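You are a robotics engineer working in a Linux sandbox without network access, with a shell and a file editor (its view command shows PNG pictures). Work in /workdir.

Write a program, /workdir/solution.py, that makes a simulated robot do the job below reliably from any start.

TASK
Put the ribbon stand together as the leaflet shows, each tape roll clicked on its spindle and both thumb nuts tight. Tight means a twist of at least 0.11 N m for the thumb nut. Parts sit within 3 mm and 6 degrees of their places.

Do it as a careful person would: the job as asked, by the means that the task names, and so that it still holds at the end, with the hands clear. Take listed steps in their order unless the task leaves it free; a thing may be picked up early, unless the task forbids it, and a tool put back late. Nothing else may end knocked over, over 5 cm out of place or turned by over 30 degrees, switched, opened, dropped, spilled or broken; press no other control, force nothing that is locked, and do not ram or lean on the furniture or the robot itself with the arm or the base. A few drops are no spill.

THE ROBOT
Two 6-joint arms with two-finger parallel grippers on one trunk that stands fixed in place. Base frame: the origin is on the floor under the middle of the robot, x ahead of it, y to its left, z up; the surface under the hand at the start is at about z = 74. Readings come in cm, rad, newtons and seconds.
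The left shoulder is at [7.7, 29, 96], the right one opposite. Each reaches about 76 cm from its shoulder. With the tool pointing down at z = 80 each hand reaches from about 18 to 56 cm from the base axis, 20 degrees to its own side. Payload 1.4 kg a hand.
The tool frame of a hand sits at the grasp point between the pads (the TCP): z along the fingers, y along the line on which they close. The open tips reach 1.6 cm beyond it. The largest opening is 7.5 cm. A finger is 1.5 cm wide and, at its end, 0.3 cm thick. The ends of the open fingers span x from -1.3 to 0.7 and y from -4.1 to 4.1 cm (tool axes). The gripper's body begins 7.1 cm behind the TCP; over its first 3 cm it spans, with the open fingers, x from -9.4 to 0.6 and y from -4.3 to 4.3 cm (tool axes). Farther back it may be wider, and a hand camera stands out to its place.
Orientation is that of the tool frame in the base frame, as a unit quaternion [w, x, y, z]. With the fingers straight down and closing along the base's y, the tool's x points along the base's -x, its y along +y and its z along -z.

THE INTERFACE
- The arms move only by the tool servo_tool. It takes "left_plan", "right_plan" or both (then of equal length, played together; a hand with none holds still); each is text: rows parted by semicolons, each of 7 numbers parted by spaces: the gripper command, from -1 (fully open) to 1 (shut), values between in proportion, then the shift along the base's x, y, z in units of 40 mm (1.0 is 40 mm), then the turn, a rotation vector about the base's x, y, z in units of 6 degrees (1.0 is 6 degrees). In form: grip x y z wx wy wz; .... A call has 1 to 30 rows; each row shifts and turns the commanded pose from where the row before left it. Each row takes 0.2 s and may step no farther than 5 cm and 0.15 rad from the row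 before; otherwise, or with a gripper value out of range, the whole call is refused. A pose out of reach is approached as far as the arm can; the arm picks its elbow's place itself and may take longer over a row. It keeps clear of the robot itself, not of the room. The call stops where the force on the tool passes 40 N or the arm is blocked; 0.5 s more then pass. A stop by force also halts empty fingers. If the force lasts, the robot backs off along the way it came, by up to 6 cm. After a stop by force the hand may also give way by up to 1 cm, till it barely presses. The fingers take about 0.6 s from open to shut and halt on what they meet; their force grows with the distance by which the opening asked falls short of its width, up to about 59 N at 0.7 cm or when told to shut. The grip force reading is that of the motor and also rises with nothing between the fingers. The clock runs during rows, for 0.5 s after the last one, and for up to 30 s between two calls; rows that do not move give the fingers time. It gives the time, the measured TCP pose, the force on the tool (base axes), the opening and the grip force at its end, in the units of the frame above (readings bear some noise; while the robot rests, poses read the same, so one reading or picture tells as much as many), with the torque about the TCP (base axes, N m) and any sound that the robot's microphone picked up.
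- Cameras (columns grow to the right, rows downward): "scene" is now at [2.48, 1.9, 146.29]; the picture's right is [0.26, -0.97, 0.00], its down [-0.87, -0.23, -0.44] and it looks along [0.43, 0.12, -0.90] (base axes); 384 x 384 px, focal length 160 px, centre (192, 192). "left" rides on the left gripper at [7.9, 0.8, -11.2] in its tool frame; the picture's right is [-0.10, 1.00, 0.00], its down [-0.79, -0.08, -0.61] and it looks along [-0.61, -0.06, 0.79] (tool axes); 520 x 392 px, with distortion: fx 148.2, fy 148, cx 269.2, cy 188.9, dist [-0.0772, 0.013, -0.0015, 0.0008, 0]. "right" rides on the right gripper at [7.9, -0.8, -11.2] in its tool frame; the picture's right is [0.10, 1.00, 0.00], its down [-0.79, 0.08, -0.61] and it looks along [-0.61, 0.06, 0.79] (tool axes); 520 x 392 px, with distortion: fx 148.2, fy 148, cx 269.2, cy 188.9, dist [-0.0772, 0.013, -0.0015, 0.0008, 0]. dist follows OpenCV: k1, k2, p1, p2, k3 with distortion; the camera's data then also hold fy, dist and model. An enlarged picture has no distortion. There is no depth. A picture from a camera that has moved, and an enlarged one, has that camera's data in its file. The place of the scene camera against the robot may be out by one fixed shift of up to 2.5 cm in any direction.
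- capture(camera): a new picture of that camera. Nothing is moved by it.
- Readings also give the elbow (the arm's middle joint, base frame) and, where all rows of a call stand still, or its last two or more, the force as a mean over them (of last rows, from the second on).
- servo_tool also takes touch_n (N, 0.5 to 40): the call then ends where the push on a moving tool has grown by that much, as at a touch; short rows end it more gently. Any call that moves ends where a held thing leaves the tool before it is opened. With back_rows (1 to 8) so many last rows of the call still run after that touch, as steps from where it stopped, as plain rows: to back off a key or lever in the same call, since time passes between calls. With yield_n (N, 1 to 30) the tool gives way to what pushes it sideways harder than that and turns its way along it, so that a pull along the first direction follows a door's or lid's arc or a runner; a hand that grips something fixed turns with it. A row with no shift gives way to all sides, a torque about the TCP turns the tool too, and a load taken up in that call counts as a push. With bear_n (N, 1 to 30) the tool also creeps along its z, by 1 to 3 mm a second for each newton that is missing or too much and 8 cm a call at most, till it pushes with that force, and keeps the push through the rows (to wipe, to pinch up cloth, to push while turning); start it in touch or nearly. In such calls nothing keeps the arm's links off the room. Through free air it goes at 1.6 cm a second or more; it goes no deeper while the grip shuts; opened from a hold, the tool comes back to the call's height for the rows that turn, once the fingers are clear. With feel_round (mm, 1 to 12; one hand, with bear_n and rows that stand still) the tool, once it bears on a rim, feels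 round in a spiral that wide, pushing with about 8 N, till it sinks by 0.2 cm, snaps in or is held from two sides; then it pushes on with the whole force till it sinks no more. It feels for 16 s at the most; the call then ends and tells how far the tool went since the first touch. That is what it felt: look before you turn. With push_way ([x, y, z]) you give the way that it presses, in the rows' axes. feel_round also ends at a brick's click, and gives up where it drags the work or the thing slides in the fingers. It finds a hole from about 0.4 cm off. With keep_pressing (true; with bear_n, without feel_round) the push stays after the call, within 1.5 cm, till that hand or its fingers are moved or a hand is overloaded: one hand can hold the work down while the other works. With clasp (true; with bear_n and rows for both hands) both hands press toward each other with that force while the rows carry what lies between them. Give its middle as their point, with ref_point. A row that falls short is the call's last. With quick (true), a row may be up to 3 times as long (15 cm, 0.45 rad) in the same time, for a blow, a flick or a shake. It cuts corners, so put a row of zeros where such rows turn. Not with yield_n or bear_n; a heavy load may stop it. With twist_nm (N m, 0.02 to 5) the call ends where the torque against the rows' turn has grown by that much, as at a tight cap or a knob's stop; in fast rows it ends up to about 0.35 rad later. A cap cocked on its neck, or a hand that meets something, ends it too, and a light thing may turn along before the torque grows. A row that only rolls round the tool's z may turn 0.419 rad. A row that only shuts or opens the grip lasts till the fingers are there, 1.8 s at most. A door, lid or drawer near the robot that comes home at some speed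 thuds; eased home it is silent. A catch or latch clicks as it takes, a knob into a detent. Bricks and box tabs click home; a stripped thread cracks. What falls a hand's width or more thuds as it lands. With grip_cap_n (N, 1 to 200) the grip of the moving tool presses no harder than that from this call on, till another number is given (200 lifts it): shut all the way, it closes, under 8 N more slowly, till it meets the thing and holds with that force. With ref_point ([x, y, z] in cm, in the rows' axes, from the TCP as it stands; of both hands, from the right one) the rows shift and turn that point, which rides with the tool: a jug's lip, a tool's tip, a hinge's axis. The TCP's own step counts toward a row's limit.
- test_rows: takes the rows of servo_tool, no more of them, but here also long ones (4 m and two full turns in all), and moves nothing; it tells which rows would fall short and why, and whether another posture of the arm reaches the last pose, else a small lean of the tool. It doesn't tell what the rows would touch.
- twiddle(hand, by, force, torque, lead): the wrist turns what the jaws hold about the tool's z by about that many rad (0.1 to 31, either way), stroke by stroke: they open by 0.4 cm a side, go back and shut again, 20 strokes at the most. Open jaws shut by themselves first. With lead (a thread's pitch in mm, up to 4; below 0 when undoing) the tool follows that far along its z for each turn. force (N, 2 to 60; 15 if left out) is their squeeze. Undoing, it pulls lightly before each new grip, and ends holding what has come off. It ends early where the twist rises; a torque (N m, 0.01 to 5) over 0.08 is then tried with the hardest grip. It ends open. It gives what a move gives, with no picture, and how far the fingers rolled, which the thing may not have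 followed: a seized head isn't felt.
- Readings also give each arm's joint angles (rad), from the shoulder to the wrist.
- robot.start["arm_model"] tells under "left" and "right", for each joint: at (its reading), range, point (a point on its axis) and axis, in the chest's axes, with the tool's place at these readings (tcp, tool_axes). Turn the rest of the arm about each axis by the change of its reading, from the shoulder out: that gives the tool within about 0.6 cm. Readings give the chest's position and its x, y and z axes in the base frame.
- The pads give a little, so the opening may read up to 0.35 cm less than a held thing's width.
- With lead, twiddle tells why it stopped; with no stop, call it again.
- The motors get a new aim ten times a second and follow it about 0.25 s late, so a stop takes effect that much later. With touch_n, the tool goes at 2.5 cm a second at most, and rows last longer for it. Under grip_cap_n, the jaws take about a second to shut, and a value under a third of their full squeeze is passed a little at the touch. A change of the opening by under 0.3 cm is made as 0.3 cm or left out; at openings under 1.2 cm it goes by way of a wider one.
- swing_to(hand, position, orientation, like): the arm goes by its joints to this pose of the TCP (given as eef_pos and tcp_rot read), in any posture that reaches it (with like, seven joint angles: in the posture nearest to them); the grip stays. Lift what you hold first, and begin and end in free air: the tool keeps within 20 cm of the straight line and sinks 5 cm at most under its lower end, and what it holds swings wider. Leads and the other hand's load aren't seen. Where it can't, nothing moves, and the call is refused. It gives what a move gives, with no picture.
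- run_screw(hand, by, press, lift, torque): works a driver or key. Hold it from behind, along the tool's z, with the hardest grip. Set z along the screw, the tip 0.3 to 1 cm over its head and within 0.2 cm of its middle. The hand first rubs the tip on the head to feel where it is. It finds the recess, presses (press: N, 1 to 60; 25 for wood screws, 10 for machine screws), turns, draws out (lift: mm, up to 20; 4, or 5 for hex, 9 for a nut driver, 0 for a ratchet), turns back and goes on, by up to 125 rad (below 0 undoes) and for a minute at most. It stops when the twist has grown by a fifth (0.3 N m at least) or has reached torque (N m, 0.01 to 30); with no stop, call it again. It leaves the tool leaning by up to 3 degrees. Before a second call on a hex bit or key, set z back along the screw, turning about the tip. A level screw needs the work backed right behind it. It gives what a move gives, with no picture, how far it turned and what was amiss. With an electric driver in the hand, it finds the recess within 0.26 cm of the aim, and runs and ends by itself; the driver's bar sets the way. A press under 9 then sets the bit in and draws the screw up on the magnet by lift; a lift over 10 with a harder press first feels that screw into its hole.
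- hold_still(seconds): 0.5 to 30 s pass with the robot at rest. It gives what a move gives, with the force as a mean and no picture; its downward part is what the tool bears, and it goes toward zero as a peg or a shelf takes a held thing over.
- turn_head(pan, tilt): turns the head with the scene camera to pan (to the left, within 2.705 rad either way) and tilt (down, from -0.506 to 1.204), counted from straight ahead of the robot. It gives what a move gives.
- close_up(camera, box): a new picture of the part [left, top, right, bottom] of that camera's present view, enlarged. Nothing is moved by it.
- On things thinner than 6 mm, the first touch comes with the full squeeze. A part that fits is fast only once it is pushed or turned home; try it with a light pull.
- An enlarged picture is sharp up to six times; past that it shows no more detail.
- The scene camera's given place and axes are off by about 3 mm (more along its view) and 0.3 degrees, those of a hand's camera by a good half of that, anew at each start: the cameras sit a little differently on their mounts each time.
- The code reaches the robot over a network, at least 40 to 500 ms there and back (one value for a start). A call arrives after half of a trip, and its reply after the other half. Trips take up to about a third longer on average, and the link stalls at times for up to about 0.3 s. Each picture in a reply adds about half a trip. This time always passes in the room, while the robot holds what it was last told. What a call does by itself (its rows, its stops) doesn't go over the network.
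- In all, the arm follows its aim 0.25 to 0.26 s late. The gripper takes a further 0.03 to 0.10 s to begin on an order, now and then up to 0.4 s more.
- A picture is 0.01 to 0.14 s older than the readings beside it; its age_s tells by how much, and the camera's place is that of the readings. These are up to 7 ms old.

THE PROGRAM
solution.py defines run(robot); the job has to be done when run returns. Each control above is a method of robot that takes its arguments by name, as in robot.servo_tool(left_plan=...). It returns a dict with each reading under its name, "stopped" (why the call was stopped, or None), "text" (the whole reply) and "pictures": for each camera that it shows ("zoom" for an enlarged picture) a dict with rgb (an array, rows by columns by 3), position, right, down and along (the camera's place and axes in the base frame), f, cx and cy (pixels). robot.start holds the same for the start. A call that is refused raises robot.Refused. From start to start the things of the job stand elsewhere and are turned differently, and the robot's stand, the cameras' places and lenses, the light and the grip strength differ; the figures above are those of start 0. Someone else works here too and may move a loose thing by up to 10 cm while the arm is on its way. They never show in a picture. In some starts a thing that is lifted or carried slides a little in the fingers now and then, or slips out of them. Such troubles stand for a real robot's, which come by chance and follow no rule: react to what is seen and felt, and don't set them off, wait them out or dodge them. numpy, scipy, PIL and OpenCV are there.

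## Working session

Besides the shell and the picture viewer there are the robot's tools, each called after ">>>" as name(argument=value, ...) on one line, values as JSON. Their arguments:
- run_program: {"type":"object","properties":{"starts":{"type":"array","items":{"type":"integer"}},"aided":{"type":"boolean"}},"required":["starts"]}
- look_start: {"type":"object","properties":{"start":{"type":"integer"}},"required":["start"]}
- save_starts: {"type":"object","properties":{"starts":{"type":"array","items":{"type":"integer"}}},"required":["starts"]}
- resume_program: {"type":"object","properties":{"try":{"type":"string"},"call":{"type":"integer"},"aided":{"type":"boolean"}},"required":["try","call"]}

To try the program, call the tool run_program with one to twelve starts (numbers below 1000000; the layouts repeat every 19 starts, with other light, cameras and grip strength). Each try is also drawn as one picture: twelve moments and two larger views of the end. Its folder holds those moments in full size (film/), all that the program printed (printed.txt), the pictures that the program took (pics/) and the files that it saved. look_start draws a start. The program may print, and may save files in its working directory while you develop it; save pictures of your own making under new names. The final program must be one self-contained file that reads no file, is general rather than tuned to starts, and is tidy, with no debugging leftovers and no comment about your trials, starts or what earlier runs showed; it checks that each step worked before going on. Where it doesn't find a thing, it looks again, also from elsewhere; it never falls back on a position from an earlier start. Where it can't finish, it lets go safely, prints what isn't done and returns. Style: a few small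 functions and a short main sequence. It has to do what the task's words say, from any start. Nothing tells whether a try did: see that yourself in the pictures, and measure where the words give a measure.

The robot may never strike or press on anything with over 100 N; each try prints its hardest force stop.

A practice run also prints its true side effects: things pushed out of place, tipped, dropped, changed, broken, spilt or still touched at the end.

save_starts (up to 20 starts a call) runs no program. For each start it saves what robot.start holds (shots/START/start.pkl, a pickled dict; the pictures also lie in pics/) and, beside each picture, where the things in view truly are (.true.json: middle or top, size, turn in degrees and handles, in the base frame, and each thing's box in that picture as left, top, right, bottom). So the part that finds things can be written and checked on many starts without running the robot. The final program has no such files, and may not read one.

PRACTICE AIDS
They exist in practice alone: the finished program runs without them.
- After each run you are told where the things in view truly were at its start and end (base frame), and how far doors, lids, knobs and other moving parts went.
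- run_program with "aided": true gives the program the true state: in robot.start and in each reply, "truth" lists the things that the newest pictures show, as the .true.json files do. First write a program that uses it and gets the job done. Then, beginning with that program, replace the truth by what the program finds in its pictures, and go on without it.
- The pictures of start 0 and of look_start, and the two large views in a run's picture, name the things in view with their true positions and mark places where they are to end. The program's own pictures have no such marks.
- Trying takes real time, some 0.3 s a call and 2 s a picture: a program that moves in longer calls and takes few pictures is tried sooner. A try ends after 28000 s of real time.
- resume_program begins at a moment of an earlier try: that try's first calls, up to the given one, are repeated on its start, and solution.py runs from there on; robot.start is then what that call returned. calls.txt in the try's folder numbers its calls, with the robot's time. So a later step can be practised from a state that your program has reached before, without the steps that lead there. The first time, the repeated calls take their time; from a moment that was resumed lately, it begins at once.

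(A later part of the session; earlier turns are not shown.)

```bash
cd /workdir; cat dev/src/5_plan.py dev/src/6_cell.py
```

```text
# ---------------------------------------------------------------- choosing grips and ways

Handling = namedtuple("Handling", "width grips turns rests")
Place = namedtuple("Place", "host pose entry leeway")
PITCHES = (0, 10, 20, 30, 38, 45, 50, 54, -12, -24)
ROUND, ONE_WAY = turn(Z, np.arange(0, 360, 15)), np.eye(4)[None]
HOVER, PARKING = 4.0, shift(22, -50, 100) @ pointing_down()


def grips(points, yaws=(0,), pitches=PITCHES):
    """Poses of the tool in a part's frame that have the middle of the pads at these points."""
    return np.array([shift(*point) @ turn(Z, yaw) @ pointing_down(pitch) @ shift(-0.1, 0, -1.0)
                     for point in points for yaw in yaws for pitch in pitches])


def edgewise(width, thickness, places):
    """The handling of a plate that lies on either face, by its edges. A place is its x, its z and the tool's yaw."""
    poses = [shift(x, 0, z) @ turn(X, face) @ grips([(0, 0, 0.65 - thickness / 2)], (yaw,), (0, 10, 20, 30, -12))
             for x, z, yaw in places for face in (90, -90)]
    return Handling(width, np.vstack(poses), ONE_WAY, [])


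def facewise(thickness, points):
    """The handling of a plate that leans or stands on its head, by its faces and from any side."""
    return Handling(thickness, grips([(x, 0, z) for x, z in points], (0, 180), range(0, 360, 20)), ONE_WAY, [])


def sidewise(width, height):
    """The handlings of a disc that has tipped over, the one that brings it nearest to upright first."""
    return [Handling(width, grips([(0, 0, height)], pitches=[pitch]), ROUND, []) for pitch in (*range(45, 151, 15), *range(225, 301, 15))]


HANDLING = {
    "base": Handling(1.0, grips([(POSTS[0], ROW, 4.6)], (90, -90), PITCHES[:5]), ONE_WAY, [np.eye(4)]),
    "tray": Handling(0.0, None, ONE_WAY, [np.eye(4)]),
    "cheek": Handling(1.0, grips([(0.3, 0, 2.5)], (0, 180)), ONE_WAY, [shift(z=1.2)]),
    "bar": Handling(0.6, grips([(-1.8, 0, 2.4), (1.8, 0, 2.4)]), ROUND[::12], [np.eye(4)]),
    "roll": Handling(5.8, grips([(0, 0, 1.15)]), ROUND, [np.eye(4)]),
    "reel": Handling(5.8, grips([(0, 0, 0.95)], pitches=(30, 45, 50, 65, 78, 90, 102, 115, 130, -60, -70, -80, -90, -102, -115, -135)), ROUND,
                     [shift(z=2.9) @ turn(Y, 90) @ shift(z=-0.95)]),
    "spool": Handling(5.7, grips([(0, 0, 1.3)]), ROUND, [np.eye(4)]),
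    "ring": Handling(4.0, grips([(0, 0, 0.75)]), ROUND, [np.eye(4)]),
    "nut": Handling(2.9, grips([(0, 0, 1.05)]), ROUND, [np.eye(4)]),
}
RESCUES = {
    "cheek": [edgewise(4.3, 1.0, [(-5.6, 2.15, 0), (-5.6, 2.15, 180)]),
              edgewise(6.3, 1.0, [(x, 1.95, yaw) for x in (0.3, 2.3) for yaw in (0, 180)]),
              facewise(1.0, [(-5.6, 2.6), (-5.6, 0.9), (3.6, 2.6), (3.6, 0.9), (0.3, 4.0), (0, 0)])],
    "bar": [edgewise(3.0, 0.6, [(1.8, 1.5, 0), (-1.8, 1.5, 180)]), edgewise(3.0, 0.6, [(1.8, 1.5, 180), (-1.8, 1.5, 0)]),
            facewise(0.6, [(-4.2, 2.0), (-1.8, 0.8), (1.8, 0.8), (4.2, 2.0)])],
    "roll": sidewise(5.8, 0.95),
    "spool": sidewise(5.7, 1.1),
    "ring": sidewise(4.0, 0.4),
    "nut": sidewise(2.9, 0.75),
}


def handling(part):
    return part.rescue or HANDLING[part.kind]


def opening_for(width):
    return min(width + 1.8, WIDE_OPEN)


def hand_balls(arm, opening):
    """Balls that cover the camera, its line of sight, the gripper's body and the fingers: middles in the tool frame, radii."""
    balls = [(8.1, arm.eye[Y, 3], -11.4, 1.8), (4, 0, -12.5, 1.2), (6.3, 0, -8.3, 0.3), (5, 0, -6, 0.1), (-4.4, 0, -13, 3.3)]
    balls += [(x, y, -8.6, 2.2) for x in (-7.6, -4.4, -1.2) for y in (-2.7, 0, 2.7)]
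    for share in (0, 0.05, 0.11, 0.18, 0.26, 0.36, 0.48, 0.62, 0.8, 1):
        z, radius = 1.4 - 8 * share, 0.2 + share
        balls += [(x, side * (opening / 2 + radius), z, radius) for side in (-1, 1)
                  for x in (0.7 - radius, 1.06 * z - 2.2 + 1.4 * radius)]
    return np.array(balls)


def hand_points(arm, tool, opening):
    """Points all over the hand at this pose."""
    balls, sides = np.delete(hand_balls(arm, opening), (2, 3), 0), np.vstack([np.eye(3), -np.eye(3)])
    return moved(tool, (balls[:, None, :3] + balls[:, None, 3:] * sides).reshape(-1, 3))


def room(arm, joints, balls, obstacles, floor=TABLE):
    """How far the hand and the wrist stay from the obstacles, the floor and the guard zone round the robot's plate."""
    wrist = moved(arm.forward(joints, 4, shift(z=7.4)), np.array([(0, 0, 0), (-6.5, 0, 0), (0, 0, -7.4)]))
    points = np.concatenate([moved(arm.forward(joints), balls[:, :3]), wrist], -2)
    distances = np.minimum(obstacles.query(points, distance_upper_bound=7)[0], points[..., Z] - floor)
    as_read = moved(arm.forward(joints - arm.offsets), balls[4:, :3])
    guard = norm((as_read[..., ::2] - PLATE_POINTS[-1, ::2]).clip(0), axis=-1) - balls[4:, 3] - 0.8
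    return np.minimum((distances - np.r_[balls[:, 3], 4.0, 4.5, 4.5]).min(-1), guard.min(-1))


def reach(arm, tools):
    """From 0 for poses of the tool at or beyond a joint's limit to 1 for those well within all, with the elbow well bent."""
    joints = arm.inverse(tools)
    within = np.clip((np.minimum(joints - LIMITS[0], LIMITS[1] - joints).min(-1) - 2) / 14, 0, 1)
    return np.sqrt(within) * np.clip((joints[..., ELBOW] - 27) / 28, 0, 1)


def rate(arm, part, tools, lift, obstacles=None):
    """From 0 to 1, how well the arm can hold the part with the tool at these poses, and lift it from there."""
    ratings = np.where(tools[..., Z, Z] < -0.57, (1 - 1.5 * (1 + tools[..., Z, Z])) * (1 - abs(tools[..., Z, Y])), 0)
    for height in (0, lift):
        ratings[ratings > 0] *= np.sqrt(reach(arm, shift(z=height) @ tools[ratings > 0]))
    if obstacles:
        joints = arm.inverse(shift(z=0.4) @ tools[ratings > 0])
        ratings[ratings > 0] *= np.sqrt(np.clip(room(arm, joints, hand_balls(arm, opening_for(handling(part).width)), obstacles) - 0.25, 0, 1.2) / 1.2)
    return ratings


def rate_grips(cell, part, poses, lift, obstacles=None, usable=True):
    """The rating for each pose of the part, each arm and each usable grip, at the best of the part's like turns."""
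    _, all_grips, turns, _ = handling(part)
    ratings = np.zeros((len(poses), 2, len(all_grips)))
    for k, (arm, some) in enumerate(zip(cell.arms, np.broadcast_to(usable, ratings.shape[1:]))):
        tools = poses[:, None, None] @ turns[:, None] @ all_grips[some]
        ratings[:, k, some] = rate(arm, part, tools, lift, obstacles).max(1) * (arm.load is None)
    return ratings


def access(cell, part):
    """The rating of the best grip on the part where it is."""
    return rate_grips(cell, part, shift(z=cell.variety) @ part.pose[None], 3, cell.obstacles(part)).max()


def best_turn(cell, arm, part, pose, grip, lift):
    """Of the poses that are the same as this one for the part, the one that suits this grip best."""
    poses = pose @ handling(part).turns
    for height in (0, 0.5, 1.0):
        ratings = rate(arm, part, shift(z=height) @ poses @ grip, lift, cell.obstacles(part))
        if ratings.max() > 0:
            return poses[np.argmax(cell.varied(ratings))]
    raise Failed(f"the {arm.side} hand can't get there with the {part.name}")


def best_grip(cell, part, poses):
    """The arm and the grip that serve best at all these poses of the part."""
    ratings = cell.varied(rate_grips(cell, part, shift(z=cell.variety) @ np.array(poses), 2, cell.obstacles(part)).prod(0))
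    if ratings.max() == 0:
        raise Failed(f"no hand can get at the {part.name}")
    arm, grip = np.unravel_index(ratings.argmax(), ratings.shape)
    return cell.arms[arm], handling(part).grips[grip]


def spots(cell, part, rests, count, keep_out=False):
    """Some poses in which the part could rest on the table, clear of all else."""
    free = cell.table & ~grown(cell.footprints(part) | keep_out, 1.5) & (GRID[..., X] > 24) & (abs(GRID[..., Y] - 5) < 45)
    poses = shift(*cell.random.choice(GRID[free], 8 * count)[:, :2].T, TABLE) @ \
        turn(Z, cell.random.uniform(0, 360, 8 * count)) @ cell.random.choice(rests, 8 * count)
    inside = free[tuple(np.moveaxis(cells(moved(poses, thinned(part.cloud(), 1.5))), -1, 0))].all(1)
    return poses[inside][:count]


def route(cell, part, goal, entry, keep_out=None):
    """Chooses an arm and a grip, and a spot for a change of grip if no one grip serves from here to the goal."""
    obstacles, spot = cell.obstacles(part), None
    here = cell.varied(rate_grips(cell, part, shift(z=cell.variety) @ part.pose[None], 3, obstacles)[0])
    there = rate_grips(cell, part, goal[None], entry + 1, obstacles)[0]
    ratings = here * there
    if ratings.max() < 0.12 or keep_out is not None:
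        poses = spots(cell, part, handling(part).rests, 400, False if keep_out is None else keep_out)
        first = here * rate_grips(cell, part, poses, 3, obstacles, here > 0.5 * here.max())
        order = np.argsort(-first.max((1, 2)))[:150]
        poses, first = poses[order], first[order]
        second = (there * rate_grips(cell, part, poses, 3, obstacles, there > 0.5 * there.max())).max((1, 2))
        worth = first.max((1, 2)) * (second + 0.001)
        if len(poses) and (keep_out is not None or 0.7 * worth.max() > ratings.max()):
            spot, ratings = poses[worth.argmax()], first[worth.argmax()]
    if ratings.max() == 0:
        raise Failed(f"no hand can get at the {part.name}")
    arm, grip = np.unravel_index(ratings.argmax(), ratings.shape)
    cell.note = here.max(), there.max(), ratings.max(), None if spot is None else second[worth.argmax()]  #DEV
    return cell.arms[arm], handling(part).grips[grip], spot


def travel(cell, arm, goal):
    """Takes the tool to the goal: up as far as needed, across, and down."""
    for other in cell.arms:
        if other is not arm and not other.load:
            park(cell, other)
    cross(cell, arm, goal)


def parked(arm):
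    return norm(between(arm.pose(), arm.mirror @ PARKING @ arm.mirror)[:3]) < 5


def park(cell, arm):
    if not parked(arm):
        cross(cell, arm, arm.mirror @ PARKING @ arm.mirror)


def cross(cell, arm, goal):
    balls, obstacles, ways = hand_balls(arm, opening_for(arm.width) if arm.load else arm.opening), cell.obstacles(arm.load), []
    if arm.load:
        balls = np.vstack([balls, [(*point, 0.3) for point in moved(arm.hold, thinned(arm.load.cloud(), 1.2))]])
    for level in np.arange(TABLE + 6, TABLE + 30, 1.5):
        ends = [arm.inverse(shift(z=max(level - pose[Z, 3], 0)) @ pose) for pose in (arm.pose(), goal)]
        ways.append((min(room(arm, np.linspace(*ends, 40), balls, obstacles, TABLE + 1.5).min(), 1.6) - 0.02 * level, ends))
    for joints in (*best(ways)[1], arm.inverse(goal)):
        if abs(joints - arm.joints()).max() > 1.5:
            arm.glide(joints)
    if norm(between(arm.pose(), goal)[:3]) > 10:
        raise Failed(f"the {arm.side} arm can't get through")


# ---------------------------------------------------------------- what the robot knows of the table

PLATE_POINTS = np.mgrid[4:16.1:1.0, -60:60:0.7, 79.3:85.4:1.0].reshape(3, -1).T
ANY_HEADING = shift(z=TABLE) @ turn(Z, np.arange(0, 360, 8))


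class Cell:
    """The arms, the parts of the job, and the room that they have."""

    def __init__(self, robot):
        self.link, self.random, self.variety = Link(robot), np.random.default_rng(0), 0.0
        self.arms = [Arm(self.link, side) for side in ("left", "right")]
        self.head_error, self.fixed, self.table = np.eye(4), PLATE_POINTS, None
        self.base, self.tray = Part("base", "base", "blue"), Part("tray", "tray", "wood")
        self.cheeks = self.in_tray("cheek", "yellow", [shift(x, 8.25, TRAY_TOP) @ turn(Z, 90) for x in (-5.3, -1.1, 3.1)])
        self.bar, = self.in_tray("bar", "black", [shift(-0.1, -1.25, 1.0)])
        self.spindles = self.in_tray("spindle", "white", [shift(x, -6.05, TRAY_TOP) for x in (-4.15, 3.35)])
        self.rings = self.in_tray("ring", "black", [shift(x, -12.05, 2.6) for x in (-4.15, 3.35)])
        self.rolls = [Part(f"{colour} roll", "roll", colour) for colour in ("red", "green")]
        self.spools = [Part(f"{name} spool", "spool", name.replace("gold", "yellow")) for name in ("pink", "gold", "purple", "teal")]
        self.nuts = [Part(f"nut {number}", "nut", "red") for number in (1, 2)]

    def in_tray(self, kind, colour, poses):
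        parts = [Part(f"{kind} {number + 1}", kind, colour) for number in range(len(poses))]
        for part, pose in zip(parts, poses):
            part.pose = pose
            part.ride_on(self.tray)
        return parts

    def on_table(self):
        """The parts that ride on no other."""
        parts = [self.base, self.tray, *self.rolls, *self.spools, *self.nuts, *self.cheeks, self.bar, *self.rings]
        return [part for part in parts if not part.host]

    def known(self):
        return [part for top in self.on_table() if top.found for part in (top, *top.riders)]

    def clouds(self, but):
        return [moved(part.pose, CLOUDS[part.kind]) for part in self.known() if part is not but]

    def obstacles(self, but):
        """All that is in a hand's way, but for one part. A hand that holds out a part for the other one is among it."""
        givers = [hand_points(arm, arm.pose(), arm.width) for arm in self.arms if arm.load and arm.load.found]
        return cKDTree(np.vstack([self.fixed, *self.clouds(but), *givers]))

    def footprints(self, but):
        return np.any([covered(cloud) for cloud in self.clouds(but)], 0)

    def varied(self, ratings):
        """The ratings, jumbled after a failure so that the next try goes another way."""
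        return ratings * self.random.uniform(1 - self.variety, 1, ratings.shape)

    def survey(self):
        for arm in self.arms:
            park(self, arm)
        whole = self.link.call("capture", camera="scene")["pictures"]["scene"]
        tiles = [self.link.zoom("scene", camera_pose(whole), (x, y, TABLE), 19) for x in (30, 60) for y in (-20, 8, 36)]
        return Survey([View(picture, self.head_error @ camera_pose(picture)) for picture in (whole, *tiles)])


def vantages(cell, arm, point):
    """Poses of the tool from which the hand's camera has this point in full view."""
    low, high = (25, point[Y] - 30, 89, -70, -10), (58, point[Y] + 30, 96, 70, 35)
    x, y, z, yaw, pitch = cell.random.uniform(low, high, (5000, 5)).T
    tools = shift(x, y, z) @ turn(Z, yaw + (-30 if arm.side == "left" else 30)) @ pointing_down(pitch)
    across, down, ahead, _ = (inv(tools @ arm.eye) @ np.r_[point, 1]).T
    tools = tools[(abs(across) < 0.55 * ahead) & (abs(down / ahead + 0.45) < 0.25) & (ahead < 36) & (reach(arm, tools) > 0.6)]
    return tools[room(arm, arm.inverse(tools), hand_balls(arm, WIDE_OPEN), cell.obstacles(None)) > 2.9]


def viewpoints(cell, arm, point, count):
    """Unlike postures from which to look at a point."""
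    tools = vantages(cell, arm, point)
    joints, chosen = arm.inverse(tools) * (2, 1, 1, 1, 1, 0.4), [0]
    for _ in range(min(count, len(tools))):
        chosen.append(norm(joints[:, None] - joints[chosen], axis=2).min(1).argmax())
    return [tools[k] for k in sorted(chosen[1:], key=lambda k: joints[k, 5])]


def adjust(cell, sightings):
    """Finds the base's pose and the arms' joint offsets and camera mounts that best explain the sightings of the base."""
    start = cell.base.pose

    def misses(values):
        cell.base.pose = start @ shift(*values[:2]) @ turn(Z, values[2])
        for arm, own in zip(cell.arms, values[3:].reshape(2, 12)):
            arm.offsets, arm.mount = own[:6], screw(own[6:])
        errors = [between(cell.base.pose, arm.correction(joints) @ camera @ arm.mount @ seen) for arm, joints, camera, seen in sightings]
        return np.r_[np.ravel(np.divide(errors, np.repeat((0.12, 0.3), 3))), values / np.r_[2, 2, 2, np.tile([1.5] * 6 + [0.18] * 6, 2)]]

    return misses(least_squares(misses, np.zeros(27), loss="soft_l1").x)[:-27].reshape(-1, 6)


def calibrate(cell):
    """Measures the errors of both arms and of the head's camera by looking at the base."""
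    cell.link.call("turn_head", pan=0.05, tilt=1.1)
    survey, base, sightings = cell.survey(), cell.base, []
    pose = survey.find(base, ANY_HEADING, slack=1.2)
    if pose is None:
        raise Failed("the base was not found")
    from_head, _ = fit(survey.views[1:], base, pose, doubt(pose, (survey.views[0].pose, (1.5, 1.5, 1.5, 0, 0, 0)), on_table(base, pose, 0, 1)))
    base.pose, base.found = pose, True
    survey.claim(base)
    cell.fixed = np.vstack([PLATE_POINTS, survey.strangers()])
    for arm in cell.arms:
        for number, tool in enumerate(viewpoints(cell, arm, base.pose[:3, 3], 5)):
            travel(cell, arm, tool)
            view, wide = arm.look(base.pose[:3, 3], 17), 1.0 if number < 2 else 0.5
            spread = doubt(base.pose, (view.pose, wide * np.repeat((1.5, 3.0), 3)))
            measured, share = fit([view], base, base.pose, spread)
            if share > 0.5:
                sightings.append((arm, arm.read_joints(), inv(arm.correction(arm.read_joints())) @ view.pose @ inv(arm.mount),
                                  inv(view.pose) @ measured))
                errors = adjust(cell, sightings)
        if sum(sighting[0] is arm for sighting in sightings) < 3 or np.median(abs(errors)) > 1.5:
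            raise Failed(f"the {arm.side} hand's views of the base don't agree")
    cell.head_error = base.pose @ inv(from_head) @ cell.head_error
    cell.note = errors  #DEV


def take_stock(cell):
    """Checks where all the parts on the table are, and looks for those that are not where they were."""
    survey, first = cell.survey(), cell.table is None
    for part in cell.on_table():
        pose, share = survey.check(part, part.pose) if part.found else (None, 0)
        part.found = share > 0.55
        if part.found:
            part.move_to(pose)
            survey.claim(part)
    for part in cell.on_table():
        if not part.found and (first or part in (cell.base, cell.tray)):
            search(survey, part)
    if first:
        cell.table, cell.fixed = survey.table_top(), np.vstack([PLATE_POINTS, survey.strangers()])
    for part in cell.on_table():
        if not part.found:
            hunt(cell, survey, part)


def search(survey, part):
    """Looks in the head's pictures for a part that stands upright on the table."""
    pose = survey.find(part, ANY_HEADING[:1 if len(handling(part).turns) > 1 else None])
    if pose is not None:
        part.move_to(pose)
        part.found = True
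        survey.claim(part)


def viewer(cell, point):
    return max(cell.arms, key=lambda arm: len(vantages(cell, arm, point)))


def inspect(cell, part, point):
    """Looks at a point from several sides, and notes the part's pose if one explains at least two of the pictures."""
    arm, glimpses, guesses = viewer(cell, point), [], [(1.4, part.pose)]
    for tool in viewpoints(cell, arm, point, 4):
        travel(cell, arm, tool)
        wide = arm.look(point, 30)
        glimpse = Glimpse(Survey([wide]), part, cell)
        spots = [spot for patch in glimpse.nearest(point)[:1] if norm((spot := glimpse.behind(patch, point[Z])) - point) < 8]
        for spot in spots:
            glimpses.append(Glimpse(Survey([wide, arm.look(spot, 1.3 * part.size() + 2)]), part, cell))
            guesses += [guess for patch in glimpses[-1].nearest(spot)[:1] for guess in glimpses[-1].guesses(patch)]
            point = point if best(guesses) is guesses[0] else part.middle(best(guesses)[1])
    weighed = [ranked(glimpse.weigh(pose, 0.7) for glimpse in glimpses) for _, pose in guesses]
    fits = max(weighed, key=lambda fits: sum(max(quality, 0.8) for quality, _ in fits))
    recognised(glimpses, part, fits)  #DEV
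    if sum(quality for quality, _ in fits[:2]) > 2.9:
        part.move_to(fits[0][1])
        part.found = True


def leads(cell, survey, part):
    """Where a lost part may be: where it was last, and at the patches of its colour in the head's and then the hands' pictures."""
    def on_top(point):
        known = np.vstack([*cell.clouds(part), np.r_[point[:2], TABLE]])
        return np.r_[point[:2], known[norm(known[:, :2] - point[:2], axis=1) < 1.5, Z].max() + 1]

    last = part.middle(part.pose)
    if last[Z] > TABLE - 1:
        yield on_top(last)
    yield from (on_top(GRID[patch].mean(0)) for patch in Glimpse(survey, part, cell).nearest(last)[:4])
    for point in sorted(np.mgrid[22:46:23, -20:31:25, TABLE:TABLE + 1].reshape(3, -1).T, key=lambda point: norm(point - last)):
        arm = viewer(cell, point)
        for tool in viewpoints(cell, arm, point, 1):
            travel(cell, arm, tool)
            yield from (GRID[patch].mean(0) for patch in Glimpse(Survey([arm.look(point, 30)]), part, cell).nearest(point)[:2])


def hunt(cell, survey, part):
    """Looks from close by for a lost part, in any attitude."""
    tried = []
    for point in leads(cell, survey, part):
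        if all(norm(point - other) > 3 for other in tried):
            tried.append(point)
            inspect(cell, part, point)
        if part.found:
            break
```

```bash
cd /workdir; cat dev/src/7_skills.py
```

```text
# ---------------------------------------------------------------- picking and placing

HAND_DOUBT = np.repeat((0.35, 0.5), 3)


def look_at(arm, part, pose, margin=2.0):
    return arm.look(part.middle(pose), max(part.size() + margin, 5.5))


def locate(views, part, pose, slack, others=()):
    """Measures a standing part in the hand's pictures."""
    for wider in (1, 3):
        spread = doubt(pose, (views[0].pose, HAND_DOUBT * slack), on_table(part, pose, 0.5 * wider * slack, 2 * wider * slack))
        measured, share = fit(views, part, pose, spread, others)
        if share > 0.45:
            return measured
    part.lose()
    raise Failed(f"the {part.name} is not where it was")


def locate_with_host(views, part, pose, slack, others=()):
    """Measures a part by the whole that it rides on, and notes where that whole now stands."""
    whole = part.host or part
    measured = locate(views, whole, pose @ inv(part.pose) @ whole.pose, slack, others)
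    whole.move_to(levelled(whole.pose, measured))
    return measured @ inv(whole.pose) @ part.pose


def sight(arm, part, pose, slack):
    """Measures a part by its own edges alone."""
    around = [(prism, pose @ inv(part.pose) @ place) for prism, place in part.host.solids(part.host.pose)
              if not np.allclose(place, part.pose)] if part.host else []
    return locate([look_at(arm, part, pose)], part, pose, slack, around)


def check_hold(arm):
    if not arm.holds():
        raise Failed(f"the {arm.load.name} slipped out")


def pick(cell, arm, part, grip):
    tool, arm.width = best_turn(cell, arm, part, part.pose, grip, 3) @ grip, handling(part).width
    grip, arm.opening = inv(part.pose) @ tool, opening_for(arm.width)
    aslant = -tool[:2, Y] * tool[Z, Y] / (1 - tool[Z, Y] ** 2)  # the way down keeps the part between the fingers
    travel(cell, arm, shift(*(HOVER + 1) * np.r_[aslant, 1]) @ tool)
    views = [look_at(arm, part, part.pose, margin) for margin in ((2, 10) if part.host else (2,))]
    seen = locate_with_host(views, part, part.pose, 1)
    arm.lower(shift(*1.5 * np.r_[aslant, 1]) @ seen @ grip, 1.5, tolerance=0.5)
    seen = sight(arm, part, seen, 0.5)
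    for height in (1.0, 0.5) if norm(aslant) > 0.2 else ():
        arm.lower(shift(*height * np.r_[aslant, 1]) @ seen @ grip, 0.5, tolerance=0.25)
    if arm.lower(seen @ grip, 0.9, tolerance=0.25) > 0.5:
        raise Failed(f"the fingers don't get down to the {part.name}")
    hold = inv(arm.pose()) @ seen
    if abs(arm.grip(0) + 0.15 - arm.width) > 0.4:
        part.lose()
        raise Failed(f"the {part.name} is not between the fingers")
    arm.load, arm.hold = part, hold
    part.lose()


def measure_hold(arm, view, slack):
    """Measures how the held part sits between the fingers, where it may have slid down. Tells whether it was seen."""
    check_hold(arm)
    pose, pads, fits = arm.pose() @ arm.hold, arm.pose() @ shift(z=1), [(0.45, None)]
    for slid in np.arange(0, max(moved(pose, arm.load.cloud())[:, Z].max() - pads[Z, 3] + 0.4, 0.1), 0.6):
        spreads = (0.4, 0.2, 0.4, 1.5, 8, 1.5) if slid else slack * np.array([0.25, 0.25, 0.25, 1.2, 3, 1.2])
        measured, share = fit([view], arm.load, shift(z=-slid) @ pose, doubt(shift(z=-slid) @ pose, (pads, spreads)))
        fits.append((share - 0.08 * (slid > 0), measured))
        if fits[-1][0] > 0.8:
            break
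    measured = best(fits)[1]
    if measured is not None:
        arm.hold = inv(arm.pose()) @ measured
    return measured is not None


def let_go(arm, pose, host=None):
    part, arm.load = arm.load, None
    arm.relax()
    arm.grip(opening_for(arm.width) - 0.4)
    part.move_to(pose)
    part.ride_on(host)
    part.found = True
    arm.rise(HOVER)


def put_down(cell, arm, spot):
    part = arm.load
    spot = best_turn(cell, arm, part, spot, inv(arm.hold), 3)
    arm.rise(3)
    travel(cell, arm, shift(z=3.5) @ spot @ inv(arm.hold))
    seen = measure_hold(arm, look_at(arm, part, arm.pose() @ arm.hold), 1)
    arm.lower(shift(z=0.4) @ spot @ inv(arm.hold), 1.2)
    left = arm.lower(shift(z=-0.8) @ spot @ inv(arm.hold), 0.5, push=0.7)
    check_hold(arm)
    if seen and left > 2:
        raise Failed(f"something is in the way of the {part.name}")
    let_go(arm, spot)


def aim(arm, host, seat, host_pose, slack):
    """Measures the host and the held part in the same pictures. Gives the host's pose."""
    part = arm.load
    views = [look_at(arm, part, (arm.pose() @ arm.hold + host_pose @ seat) / 2, 1.5)]
    if slack == 1:
        views.append(arm.look(part.middle(host_pose @ seat), 14))
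    if not measure_hold(arm, views[0], slack):
        raise Failed(f"the {part.name} can't be seen in the hand")
    return locate_with_host(views, host, host_pose, slack, part.solids(arm.pose() @ arm.hold))


def sink(arm, tool, place):
    """Lowers the held part until the tool has this pose, and feels round where it catches. Tells whether it got there."""
    arm.lower(shift(z=place.entry - 0.1) @ tool, 0.35, tolerance=0.1, push=0.8)
    for radius in (0.7, 1.1, None):
        left = arm.lower(shift(z=-0.8) @ tool, 0.8, push=1.2) - 0.8
        check_hold(arm)
        if left < (place.leeway if radius != 0.7 else min(place.leeway, place.entry - 0.5)):
            return left > -0.5
        if radius:
            arm.wiggle(radius)
    return False


def insert(cell, arm, place):
    """Lowers the held part into its place. If it catches, aims anew, nearer or farther along the camera's line of sight."""
    host, entry = place.host, place.entry
    seat = inv(host.pose) @ best_turn(cell, arm, arm.load, host.pose @ place.pose, inv(arm.hold), entry + 1)
    arm.rise(3)
    travel(cell, arm, shift(z=entry + 2.5) @ host.pose @ seat @ inv(arm.hold))
    for farther in (0, 0.3, -0.3, 0.5, -0.5):
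        seen = aim(arm, host, seat, host.pose, 1)
        arm.lower(shift(z=entry + 0.6) @ seen @ seat @ inv(arm.hold), 0.6)
        tool = aim(arm, host, seat, seen, 0.4) @ seat @ inv(arm.hold)
        ahead = arm.camera()[:2, Z]
        if sink(arm, shift(*farther * ahead / norm(ahead)) @ tool, place):
            return seat
        arm.relax()
        arm.glide(arm.inverse(shift(z=entry + 2.5) @ tool), 0.3)
    raise Failed(f"the {arm.load.name} does not go in")


def offset(arm, part):
    """How far a part is from its place on its host, as the hand's camera sees it."""
    host, views = part.host, [arm.look(part.middle(part.pose), radius) for radius in (max(part.size() + 1, 5.5), 14)]
    part.ride_on(None)
    spread = doubt(host.pose, (views[0].pose, HAND_DOUBT), on_table(host, host.pose, 0.3, 1))
    seen, _ = fit(views, host, host.pose, spread, part.solids(part.pose))
    pose = seen @ inv(host.pose) @ part.pose
    measured, share = fit(views[:1], part, pose, doubt(pose, (pose, np.repeat((0.25, 3), 3))), host.solids(seen))
    part.ride_on(host)
    return norm(part.middle(measured) - part.middle(pose)) if share > 0.35 else np.inf


def hold_out(cell, giver):
    """Holds the part upright in the air, where the other hand can take it in the usual way."""
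    part, taker = giver.load, cell.arms[1 - cell.arms.index(giver)]
    width, all_grips, turns, _ = handling(part)
    takes, balls = (turns[:, None] @ all_grips).reshape(-1, 4, 4), hand_balls(taker, opening_for(width))
    apart = cKDTree(hand_points(giver, inv(giver.hold), giver.width)).query(moved(takes, balls[:, :3]))[0]
    takes = takes[(apart - balls[:, 3]).min(1) > 0.8]
    x, y, z, yaw, lean = cell.random.uniform((30, -8, 88, 0, -15), (50, 8, 102, 360, 15), (5000, 5)).T
    poses = shift(x, y, z) @ turn(Z, yaw) @ turn(X, lean)
    tools = poses @ inv(giver.hold)
    ratings = np.sqrt(reach(giver, tools) * reach(giver, tools @ shift(z=-8))) * ((giver.mirror @ tools)[:, Y, Z] > 0.5)
    ratings *= room(giver, giver.inverse(tools), hand_balls(giver, WIDE_OPEN), cell.obstacles(part)) > 3
    ratings[ratings > 0] *= rate(taker, part, poses[ratings > 0, None] @ takes, HOVER + 1).max(1, initial=0)
    if ratings.max() == 0:
        raise Failed(f"the {part.name} can't be handed over")
    giver.rise(3)
    travel(cell, giver, tools[ratings.argmax()])
    if not measure_hold(giver, look_at(giver, part, giver.pose() @ giver.hold), 2):
        raise Failed(f"the {part.name} can't be seen in the hand")
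    part.pose, part.found = giver.pose() @ giver.hold, True


def raise_up(cell, part):
    """Takes a part that has fallen over and holds it out. Gives the arm."""
    def worth(rescue):
        part.rescue = rescue
        return min(access(cell, part), 0.15)

    try:
        part.rescue = max(RESCUES[part.kind], key=worth)
        giver, grip = best_grip(cell, part, [part.pose])
        pick(cell, giver, part, grip)
    finally:
        part.rescue = None
    hold_out(cell, giver)
    return giver


def withdraw(cell, giver):
    giver.load = None
    giver.grip(opening_for(giver.width))
    giver.glide(giver.inverse(giver.pose() @ shift(z=-8)), 0.4)
    park(cell, giver)


def bring(cell, part, place):
    """Takes the part to its place, by way of the table if the grip has to be changed. Gives the arm, which still holds it."""
    for _ in range(4):
        if not (part.host or part).found or not (place.host.host or place.host).found:
            raise Failed(f"the {part.name} or its place was not found")
        fallen = part.pose[Z, Z] < 0.72 or access(cell, part) == 0
        giver = raise_up(cell, part) if fallen and part.kind in RESCUES else None
        arm, grip, spot = route(cell, part, place.host.pose @ place.pose, place.entry)
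        pick(cell, arm, part, grip)
        if giver:
            withdraw(cell, giver)
        if spot is None:
            return arm, insert(cell, arm, place)
        put_down(cell, arm, spot)
    raise Failed(f"there is no way for the {part.name} to its place")


def fit_in(cell, part, place):
    arm, seat = bring(cell, part, place)
    let_go(arm, place.host.pose @ seat, place.host)
    if offset(arm, part) > 0.8:
        part.lose()
        raise Failed(f"the {part.name} is not in its place")


def click_on(cell, roll, spindle):
    """Presses a tape roll on a spindle in the tray. From then on the two are one part, a reel."""
    snaps = cell.link.snaps
    arm, seat = bring(cell, roll, Place(spindle, shift(z=0.25), 2.05, 1.0))
    if cell.link.snaps == snaps and arm.pose()[Z, Z] > -0.96:  # a leaning hand would shove the tray away
        let_go(arm, spindle.pose @ seat, cell.tray)
        arm, grip = best_grip(cell, roll, [roll.pose])
        pick(cell, arm, roll, grip)
    start = arm.pose()
    while cell.link.snaps == snaps and arm.lead()[Z] > -10 and norm(between(start, arm.pose())[:2]) < 1.2:
        if arm.nudge((0, 0, -0.7 - cell.variety, 0, 0, 0))["stopped"]:
            break
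    log("pressed", arm.lead(), arm.reading("force"))  #DEV
    let_go(arm, spindle.pose @ seat, cell.tray)
    if cell.link.snaps == snaps:
        raise Failed(f"the {roll.name} did not click")
    roll.kind = "reel"
    spindle.ride_on(None)


# ---------------------------------------------------------------- the thumb nuts

SWEEP = 95
NUT_GRIP = HANDLING["nut"].grips[0]


def stroke_poses(arm, posts):
    """Poses of the tool from the start to the end of a clockwise stroke on a nut at each of these posts."""
    shoulder = (arm.mirror @ np.r_[LINKS[0][0], 1])[:2]
    outward = np.degrees(np.arctan2(*(posts[..., :2, 3] - shoulder).T[::-1]))
    return shift(*posts[..., :3, 3].T)[..., None, :, :] @ turn(Z, outward[..., None] + np.linspace(SWEEP, -SWEEP, 5)) @ NUT_GRIP


def stroke_ratings(cell, nuts):
    return np.array([reach(arm, shift(z=1) @ stroke_poses(arm, nuts)).min(-1) for arm in cell.arms])


def roll_tool(arm, angle, rows, **options):
    return arm.play([np.r_[0, 0, 0, arm.read_pose()[:3, Z] * angle / rows]] * rows, **options)


def tighten(cell, nut):
    """Runs the nut down stroke by stroke, and ends with a slow turn until the twist rises."""
    arm = cell.arms[stroke_ratings(cell, nut.pose).argmax()]
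    arm.opening, seen, snug = 4.4, nut.pose, False
    travel(cell, arm, shift(z=HOVER) @ stroke_poses(arm, seen)[0])
    seen = locate_with_host([look_at(arm, nut, seen, margin) for margin in (2, 10)], nut, seen, 1)
    arm.lower(stroke_poses(arm, seen)[0], 1.2, tolerance=0.3)
    for stroke in range(20):
        seen = sight(arm, nut, seen, 0.5) if stroke % 4 == 0 else seen
        start = stroke_poses(arm, seen)[0]
        arm.settle(start, 0.15)
        if abs(arm.grip(0) - 2.85) > 0.4:
            raise Failed(f"the {nut.name} is not between the fingers")
        if stroke == 0:
            arm.nudge((0, 0, -0.5, 0, 0, 0))
        reply = roll_tool(arm, 68, 24, twist_nm=0.3) if snug else roll_tool(arm, 2 * SWEEP, 9, twist_nm=0.1)
        arm.grip(4.4)
        if snug and reply["stopped"]:
            return arm.rise(HOVER)
        snug = bool(reply["stopped"])
        seen = shift(z=0 if snug else -0.05) @ seen
        roll_tool(arm, between(start, arm.pose())[5] % -360, 9)
    raise Failed(f"the {nut.name} does not get tight")


# ---------------------------------------------------------------- the base

def outline(part, pose):
    return covered(moved(pose, CLOUDS[part.kind]))


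def base_ratings(cell, poses, places):
    """For each pose of the base: how well the nuts can be turned there, and how many parts would need a second grip."""
    nuts = np.min([stroke_ratings(cell, poses @ places[nut].pose).max(0) for nut in cell.nuts], 0)
    regrips = np.zeros(len(poses))
    for part in (*cell.cheeks, cell.bar):
        direct = rate_grips(cell, part, part.pose[None], 3) * rate_grips(cell, part, poses[nuts > 0] @ places[part].pose, 3)
        regrips[nuts > 0] += 1.5 * (1 - direct.max((1, 2))) ** 3
    return nuts, regrips


def base_site(cell, places):
    """The pose for the base that lets the arms do the job with the least carrying, and the cells that it sweeps on its way."""
    base = cell.base
    x, y, yaw = np.mgrid[30:52:1.0, -12:26:1.5, -90:91:10].reshape(3, -1)
    poses = np.r_[base.pose[None], shift(x, y, TABLE) @ turn(Z, heading(base.pose) + yaw)]
    free = cell.table & ~grown(outline(cell.tray, cell.tray.pose), 2.0) & (GRID[..., X] > 24) | outline(base, base.pose)
    poses = poses[free[tuple(np.moveaxis(cells(moved(poses, thinned(CLOUDS["base"], 2))), -1, 0))].all(1)]
    nuts, costs = base_ratings(cell, poses, places)
    steps = np.array([between(base.pose, pose) for pose in poses])
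    carried = (rate_grips(cell, base, base.pose[None], 2) * rate_grips(cell, base, poses, 2)).max((1, 2))
    costs += np.where(nuts > 0.3, 2 * (1 - nuts), 100) + np.where(carried > 0.1, 1 - carried, 100) * steps.any(1) + \
        1.0 * (norm(steps, axis=1) > 0.01) + 0.03 * norm(steps[:, :2], axis=1) + 0.015 * abs(steps[:, 5])
    sites, post = [], shift(POSTS[0], ROW)
    for k in np.argsort(costs)[:300]:
        way = [shift(*(base.pose @ post + share * (poses[k] - base.pose) @ post)[:3, 3]) @
               turn(Z, heading(base.pose) + share * steps[k, 5]) @ inv(post) for share in np.linspace(0, 1, 5)]
        swept = np.any([outline(base, pose) for pose in way], 0)
        near = grown(swept, 1.2 if k else 0)
        blockers = [part for part in cell.on_table()[2:] if near[tuple(cells(moved(part.pose, CLOUDS[part.kind])).T)].any()]
        sites.append((costs[k] + len(blockers) + 100 * (swept & ~grown(free, 1.2)).any(), poses[k], swept, blockers))
    cell.note = min(site[0] for site in sites)  #DEV
    return min(sites, key=lambda site: site[0])[1:]


def carry_base(cell, site):
    """Lifts the base by its middle post, just clear of the table, and sets it down at the site."""
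    arm, grip = best_grip(cell, cell.base, [cell.base.pose, site])
    pick(cell, arm, cell.base, grip)
    tools = [arm.pose(), shift(z=(arm.pose() @ arm.hold - site)[Z, 3]) @ site @ inv(arm.hold)]
    whole = between(*tools)
    count = int(max(norm(whole[:2]) / 2.5, abs(whole[5]) / 7)) + 1
    for share in np.r_[0, 0, 0, np.linspace(0, 1, count + 1), 1]:
        arm.nudge(between(arm.pose(), shift(z=1.6) @ stepped(tools[0], share * whole)))
        check_hold(arm)
    for _ in range(20):
        if arm.lead()[Z] < 0.3:
            break
        arm.nudge(np.r_[0.4 * between(arm.pose(), tools[1])[:2] - 0.15 * arm.lead()[:2], -0.7, -0.15 * arm.lead()[3:]])
    log("base down", arm.lead(), arm.reading("force"), between(arm.pose(), tools[1]))  #DEV
    let_go(arm, site)


def site_base(cell, places):
    """Brings the base within reach of the arms, if it isn't."""
    for moves in range(12):
        site, swept, blockers = base_site(cell, places)
        if np.allclose(site, cell.base.pose):
            return
        for part in blockers:
            arm, grip, spot = route(cell, part, (site if places[part].host is cell.base else places[part].host.pose) @ places[part].pose,
                                    places[part].entry, grown(swept, 1.5))
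            pick(cell, arm, part, grip)
            put_down(cell, arm, spot)
        carry_base(cell, site)
        take_stock(cell)
        if base_ratings(cell, cell.base.pose[None], places)[0] > 0.3:
            return
    raise Failed("the base can't be brought within reach")
```

```bash
cd /workdir; cat dev/src/8_main.py; cat dev/debug.py
```

```text
# ---------------------------------------------------------------- the job

def leaflet(cell):
    """Each part's place on the base, in the leaflet's order, and the heights above it at which it enters and may be let go."""
    places = {cheek: (shift(x, ROW, PLATE) @ turn(Z, 90), 1.2, 0.5) for cheek, x in zip(cell.cheeks, SLOTS)}
    places[cell.bar] = shift(SLOTS[1], ROW - 5.6, PLATE + 2.25), 2.05, 0.5
    for roll, x in zip(cell.rolls, SLOTS):
        places[roll] = shift(x + 1.8, ROW + 1.3, PLATE + 3.95) @ turn(Y, 90) @ shift(z=-0.9), 3.6, 0.6
    for pair, z in ((cell.spools[:2], PLATE), (cell.rings, PLATE + 2.2), (cell.spools[2:], PLATE + 3.0)):
        places.update({part: (shift(x, ROW, z), POST_TOP - z, 1.0) for part, x in zip(pair, POSTS)})
    places.update({nut: (shift(x, ROW, POST_TOP - 0.35), 0.35, 0.25) for nut, x in zip(cell.nuts, POSTS)})
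    return {part: Place(cell.base, *place) for part, place in places.items()}


def install(cell, part, place):
    if part.kind == "roll":
        click_on(cell, part, cell.spindles[cell.rolls.index(part)])
    if part.host is not cell.base:
        fit_in(cell, part, place)
    if part.kind == "nut":
        tighten(cell, part)


def set_aside(cell, arm):
    """Puts down what the hand holds: in its usual way, else tilted so that it tips over, else as it hangs in the fingers."""
    part = arm.load
    tilts = turn(Y, (25, 45, 90, 105)) if part.kind in DISCS else turn(X, (90, -90, 135, -135))
    for rest in (*handling(part).rests, *map(part.resting, (*tilts, pointing_down() @ arm.hold))):
        poses = spots(cell, part, [rest], 200)
        tools = shift(z=0.5) @ poses[:, None] @ handling(part).turns @ inv(arm.hold)
        ratings = cell.varied(rate(arm, part, tools, 3, cell.obstacles(None)).max(1))
        if ratings.any():
            return put_down(cell, arm, poses[ratings.argmax()])
    raise Failed(f"there is no room for the {part.name}")


def free_hands(cell):
    for arm in cell.arms:
        if arm.load and arm.holds():
            arm.load.lose()
        elif arm.load:
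            arm.load.pose, arm.load.found, arm.load = arm.pose() @ arm.hold, False, None
        if not arm.load and not parked(arm):
            arm.grip(max(arm.opening, arm.reading("grip_width") + 1.4))
            arm.rise(HOVER)
    for arm in cell.arms:
        if arm.load:
            set_aside(cell, arm)


def recover(cell):
    """Frees the hands after a failure and finds out where everything is."""
    free_hands(cell)
    if cell.table is not None:
        take_stock(cell)


def persist(cell, step, *arguments):
    """Does a step, and tries it again in other ways if it fails."""
    for attempt in range(14):
        try:
            cell.variety = (0, 0.35, 0.7, 0.9)[attempt % 4]
            if attempt:
                recover(cell)
            return step(cell, *arguments)
        except Failed as failure:
            reason = failure
            log("FAILED", failure)  #DEV
    raise reason


def run(robot):
    cell = Cell(robot)
    places = leaflet(cell)
    left = list(places)
    try:
        persist(cell, calibrate)
        persist(cell, take_stock)
        persist(cell, site_base, places)
        while left:
            persist(cell, install, left[0], places[left[0]])
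            left.pop(0)
    except Failed as failure:
        print(f"Stopped: {failure}. Not done: {', '.join(part.name for part in left)}.")
    for arm in cell.arms:
        park(cell, arm)


# ================================================================ DEBUG HOOKS (never in the final file)
import os as _os, pickle as _pk, time as _tm, traceback as _tb
np.set_printoptions(precision=2, suppress=True, linewidth=200)
class _D: n=0; link=None; cell=None; f=None; fits=0; depth=0; step=0; skip=0; truth={}; quiet=False
def log(*a):
    t=_D.link.readings['t'] if _D.link else 0
    print(f'{_D.n:4d} {t:6.1f} '+'  '*_D.depth,*a,file=_D.f,flush=True)
_call=Link.call
def _c(self,name,**kw):
    _D.link=self; r=_call(self,name,**kw); _D.n+=1
    if r.get('stopped'): log('STOPPED',name,r['stopped'][:150])
    if r.get('heard'): log('HEARD',r['heard'])
    if ('short' in r.get('text','') and _D.n>getattr(_D,'tn',-9)+8 and not setattr(_D,'tn',_D.n)) or 'limit' in r.get('text',''): log('TEXT',[l for l in r['text'].split('\n') if ('short' in l or 'limit' in l) and 'truth' not in l][:2])
    if r.get('truth') and name in('capture','close_up'): _D.truth=r['truth']
    return r
Link.call=_c
def _truth(part,pose):
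    key={'reel':'roll'}.get(part.kind,part.kind); c=moved(pose,CLOUDS['roll' if part.kind=='reel' else part.kind]); c=(c.min(0)+c.max(0))/2
    if part.kind in('cheek','base'): c=(pose@{'cheek':[-.9,0,1.95,1],'base':[0,0,4.3,1]}[part.kind])[:3]
    T=[t for t in _D.truth if key in t['name'] and (key!='base' or 'cheek' not in t['name'])]
    if not T: return ''
    t=min(T,key=lambda t:norm(t['centre']-c))
    return f"| true {t['centre']} y{t['yaw']:.0f} t{t['tilt']} err {c-t['centre']}" if norm(t['centre']-c)<6 else ''
_fit=fit
def fit(views,part,pose,spread,others=()):
    m,share=_fit(views,part,pose,spread,others)
    if views[0].pose[2,3]<130 and not _D.quiet:
        _D.fits+=1; ims=[]
        for v in views:
            im=np.uint8(np.clip(v.rgb[...,::-1]*1.25,0,255)).copy(); e=v.visible(part.edges(),m,part.solids(m)+list(others))
            for u,w in v.pixels(e[:,0],m)-.5: cv2.circle(im,(int(u*4),int(w*4)),2,(0,255,0),-1,cv2.LINE_8,2)
            ims.append(im)
        cv2.putText(ims[0],f'{_D.fits} {part.name} {share:.2f}',(3,14),0,.5,(0,255,255),1); cv2.imwrite(f'ov/{_D.fits:04d}.jpg',np.hstack(ims))
        _pk.dump(dict(views=[(cv2.imencode('.png',np.uint8(v.rgb))[1],v.pose,v.focal,v.centre) for v in views],fingers=[q for p,q in views[0].blinds[1:]],part=_ps(part),pose=pose,spread=spread,m=m,share=share,truth=_D.truth,
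            others=[(p.outline,p.low,p.high,p.frame,q) for p,q in others],arms=[(a.pose(),a.load is part) for a in _D.cell.arms]),open(f'ov/{_D.fits:04d}.pkl','wb'))
        log(f'fit#{_D.fits} {part.name} {share:.2f} d',between(pose,m),_truth(part,m))
    return m,share
def _ps(p): return (p.name,p.kind,p.pose,[_ps(r) for r in p.riders])
def _wrap(name,show=lambda a,r:'',owner=None,enter=True):
    f=getattr(owner,name) if owner else globals()[name]
    def g(*a,**k):
        if enter: log(name,*[getattr(x,'name',getattr(x,'side','')) for x in a])
        _D.depth+=1; n0=_D.n
        try: r=f(*a,**k)
        finally: _D.depth-=1
        s=show(a,r)
        if s: log(name,f'[{_D.n-n0}]',s)
        return r
    setattr(owner,name,g) if owner else globals().__setitem__(name,g)
def _at(arm):
    P=arm.pose(); return f"{P[:3,3]} yaw {heading(P@turn(Y,180)):.0f} tilt {np.degrees(np.arccos(min(1,-P[2,2]))):.0f} F{arm.reading('force')}"
_wrap('route',lambda a,r:f"{a[1].name} {r[0].side} spot {None if r[2] is None else r[2][:2,3]} {np.array(a[0].note[:3])} {a[0].note[3]}",enter=False)
_wrap('pick',lambda a,r:f"{_at(a[1])} w {a[1].reading('grip_width')}")
for _n in('put_down','insert','carry_base','tighten','recover'): _wrap(_n)
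_wrap('take_stock',lambda a,r:' '.join(f"{p.name}{p.pose[:2,3].round(1)}{'' if p.found else '?'}" for p in a[0].on_table())+f" yaw {heading(a[0].base.pose):.1f}")
_wrap('calibrate',lambda a,r:f"{[(x.offsets,between(np.eye(4),x.mount)) for x in a[0].arms]} head {between(np.eye(4),a[0].head_error)} base {a[0].base.pose[:2,3]} {heading(a[0].base.pose):.1f} res {abs(a[0].note).max(1)}")
_wrap('base_site',lambda a,r:f"{r[0][:2,3]} {heading(r[0]):.0f} {[p.name for p in r[2]]} cost {a[0].note:.1f}",enter=False)
_wrap('offset',lambda a,r:f"{a[1].name} [{r:.2f} 0]",enter=False)
for _n in('hunt','hold_out','withdraw','set_aside'): _wrap(_n)
_wg=Glimpse.weigh
def _r(self,*a):
    _D.quiet=True
    try: return _wg(self,*a)
    finally: _D.quiet=False
Glimpse.weigh=_r
def recognised(gl,part,best):
    n=_D.fits+1
    for g in gl[:4]: pose=g.weigh(best[0][1],.4)[1]; fit(g.survey.views[1:],part,pose,np.eye(6)*1e-4,g.solids)
    if not best: return
    pose=max(best,key=lambda e:e[0])[1]
    log('RECOG',part.name,'q',np.round([q for q,_ in best],1),'#%d'%n,part.middle(pose).round(1),'tilt %.0f'%np.degrees(np.arccos(np.clip(pose[2,2],-1,1))))
    _pk.dump(dict(gl=[([(cv2.imencode('.png',np.uint8(v.rgb))[1],v.pose,v.focal,v.centre) for v in g.survey.views],[q for p,q in g.survey.views[0].blinds[1:]]) for g in gl],table=_D.cell.table,part=part.name,cell=[(p.kind,p.pose,p.found,p.host and p.host.name) for p in _parts(_D.cell)],truth=_D.truth),open(f'ov/rec{n:04d}.pkl','wb'))
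_R=np.random.default_rng(int(_os.getcwd().split('start')[-1]) if 'start' in _os.getcwd() else 0); _dropped=set(); _DROPS=eval(open('/workdir/dev/DROPS').read()) if _os.path.exists('/workdir/dev/DROPS') else {}; _cross=cross
def cross(cell,arm,goal):
    key=arm.load and (arm.load.name,arm.load.kind)
    if _DROPS and key and key not in _dropped and not _dropped.add(key) and _R.uniform()<_DROPS.get(arm.load.kind,0):
        u=_R.choice([0,.3,.6,.8,1,1]); start=arm.pose(); g=stepped(start,u*between(start,goal)); g[2,3]=max(goal[2,3],start[2,3])+_R.uniform(0,3)*(u<1)
        if u: _cross(cell,arm,g)
        arm.grip(7.5); arm.grip(0); log('DROPPED',arm.load.name,u,arm.pose()[:3,3]); raise Failed('test drop')
    _cross(cell,arm,goal)
_wrap('wiggle',lambda a,r:f"{a[1]} {_at(a[0])}",owner=Arm,enter=False)
if _os.path.exists('/workdir/dev/NONUTS'): tighten=lambda cell,nut:None
_wrap('roll_tool',lambda a,r:f"{a[1]:.0f} {_at(a[0])} T{a[0].reading('ft_torque')} w{a[0].reading('grip_width')}" if a[1]>0 else '',enter=False)
_wrap('lower',lambda a,r:f"left {r:.2f} err {between(a[0].pose(),a[1])} F{a[0].reading('force')} lead {a[0].lead().round(1)}",owner=Arm,enter=False)
_wrap('cross',lambda a,r:f"{a[1].side} err {between(a[1].pose(),a[2])} q {a[1].joints().round()} lead {a[1].lead().round(1)}",enter=False)
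_mh=measure_hold
def measure_hold(arm,view,slack):
    h=arm.hold; r=_mh(arm,view,slack); d=between(arm.pose()@h,arm.pose()@arm.hold)
    if norm(d[:3])>.5 or norm(d[3:5])>6: log('SLID',arm.load.name,d.round(1))
    return r
def _parts(c): return [c.base,c.tray,*c.rolls,*c.spools,*c.nuts,*c.cheeks,c.bar,*c.rings,*c.spindles]
def _save(c):
    _pk.dump(dict(n=_D.n,step=_D.step,arms=[(a.offsets,a.mount,a.opening,a.command) for a in c.arms],rest=(c.head_error,c.fixed,c.table),
        parts=[(p.kind,p.pose,p.found,p.host and p.host.name) for p in _parts(c)]),open(f'st/{_D.n}.pkl','wb'))
def _load(c,path):
    s=_pk.load(open(path,'rb')); _D.skip=s['step']; _D.n=s['n']; c.head_error,c.fixed,c.table=s['rest']; N={p.name:p for p in _parts(c)}
    for a,v in zip(c.arms,s['arms']): a.offsets,a.mount,a.opening,a.command=v
    for p,(k,pose,f,h) in zip(_parts(c),s['parts']): p.kind,p.pose,p.found=k,pose,f; p.ride_on(N.get(h))
_persist=persist
class _Stop(Exception): pass
def persist(cell,step,*a):
    if _D.cell is None:
        _D.cell=cell
        if RESUME:
            _load(cell,RESUME)
            if 'pictures' in cell.link.robot.start: pass
    _D.step+=1
    if _D.step<_D.skip: return
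    if STEPS and _D.step>STEPS: raise _Stop()
    _save(cell); log('=====',_D.step,step.__name__,*[getattr(x,'name','') for x in a],'real %.0f'%(_tm.time()-_D.t0))
    return _persist(cell,step,*a)
_run=run
def run(robot):
    _D.f=open('out.txt','w'); _D.t0=_tm.time(); _os.makedirs('ov',exist_ok=True); _os.makedirs('st',exist_ok=True)
    if RESUME:
        s=_pk.load(open(_os.path.dirname(RESUME)+'/start.pkl','rb')); robot.start['pictures']=s['pictures']; eyes=s['eyes']; init=Arm.__init__
        def _i(self,link,side): init(self,link,side); self.eye=eyes[side]
        Arm.__init__=_i
    c=Cell(robot); _pk.dump(dict(pictures=robot.start['pictures'],eyes={a.side:a.eye for a in c.arms}),open('st/start.pkl','wb'))
    try: _run(robot)
    except _Stop: pass
    except Exception: log('CRASH',_tb.format_exc()); print('CRASH')
    try:
        c=_D.cell; seen={}
        for q in [p.pose[:3,3] for p in c.nuts]+[c.base.pose[:3,3]]:
            eye=c.head_error@camera_pose(c.link.call('capture',camera='scene')['pictures']['scene'])
            for rad in(3,16):
                c.link.zoom('scene',eye,q,rad)
                for t in _D.truth: seen[(t['name'],tuple(t['centre']))]=t
        _pk.dump(list(seen.values()),open('st/end.pkl','wb'))
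    except Exception: log('endcheck',_tb.format_exc())
    log('END real %.0f'%(_tm.time()-_D.t0))
```

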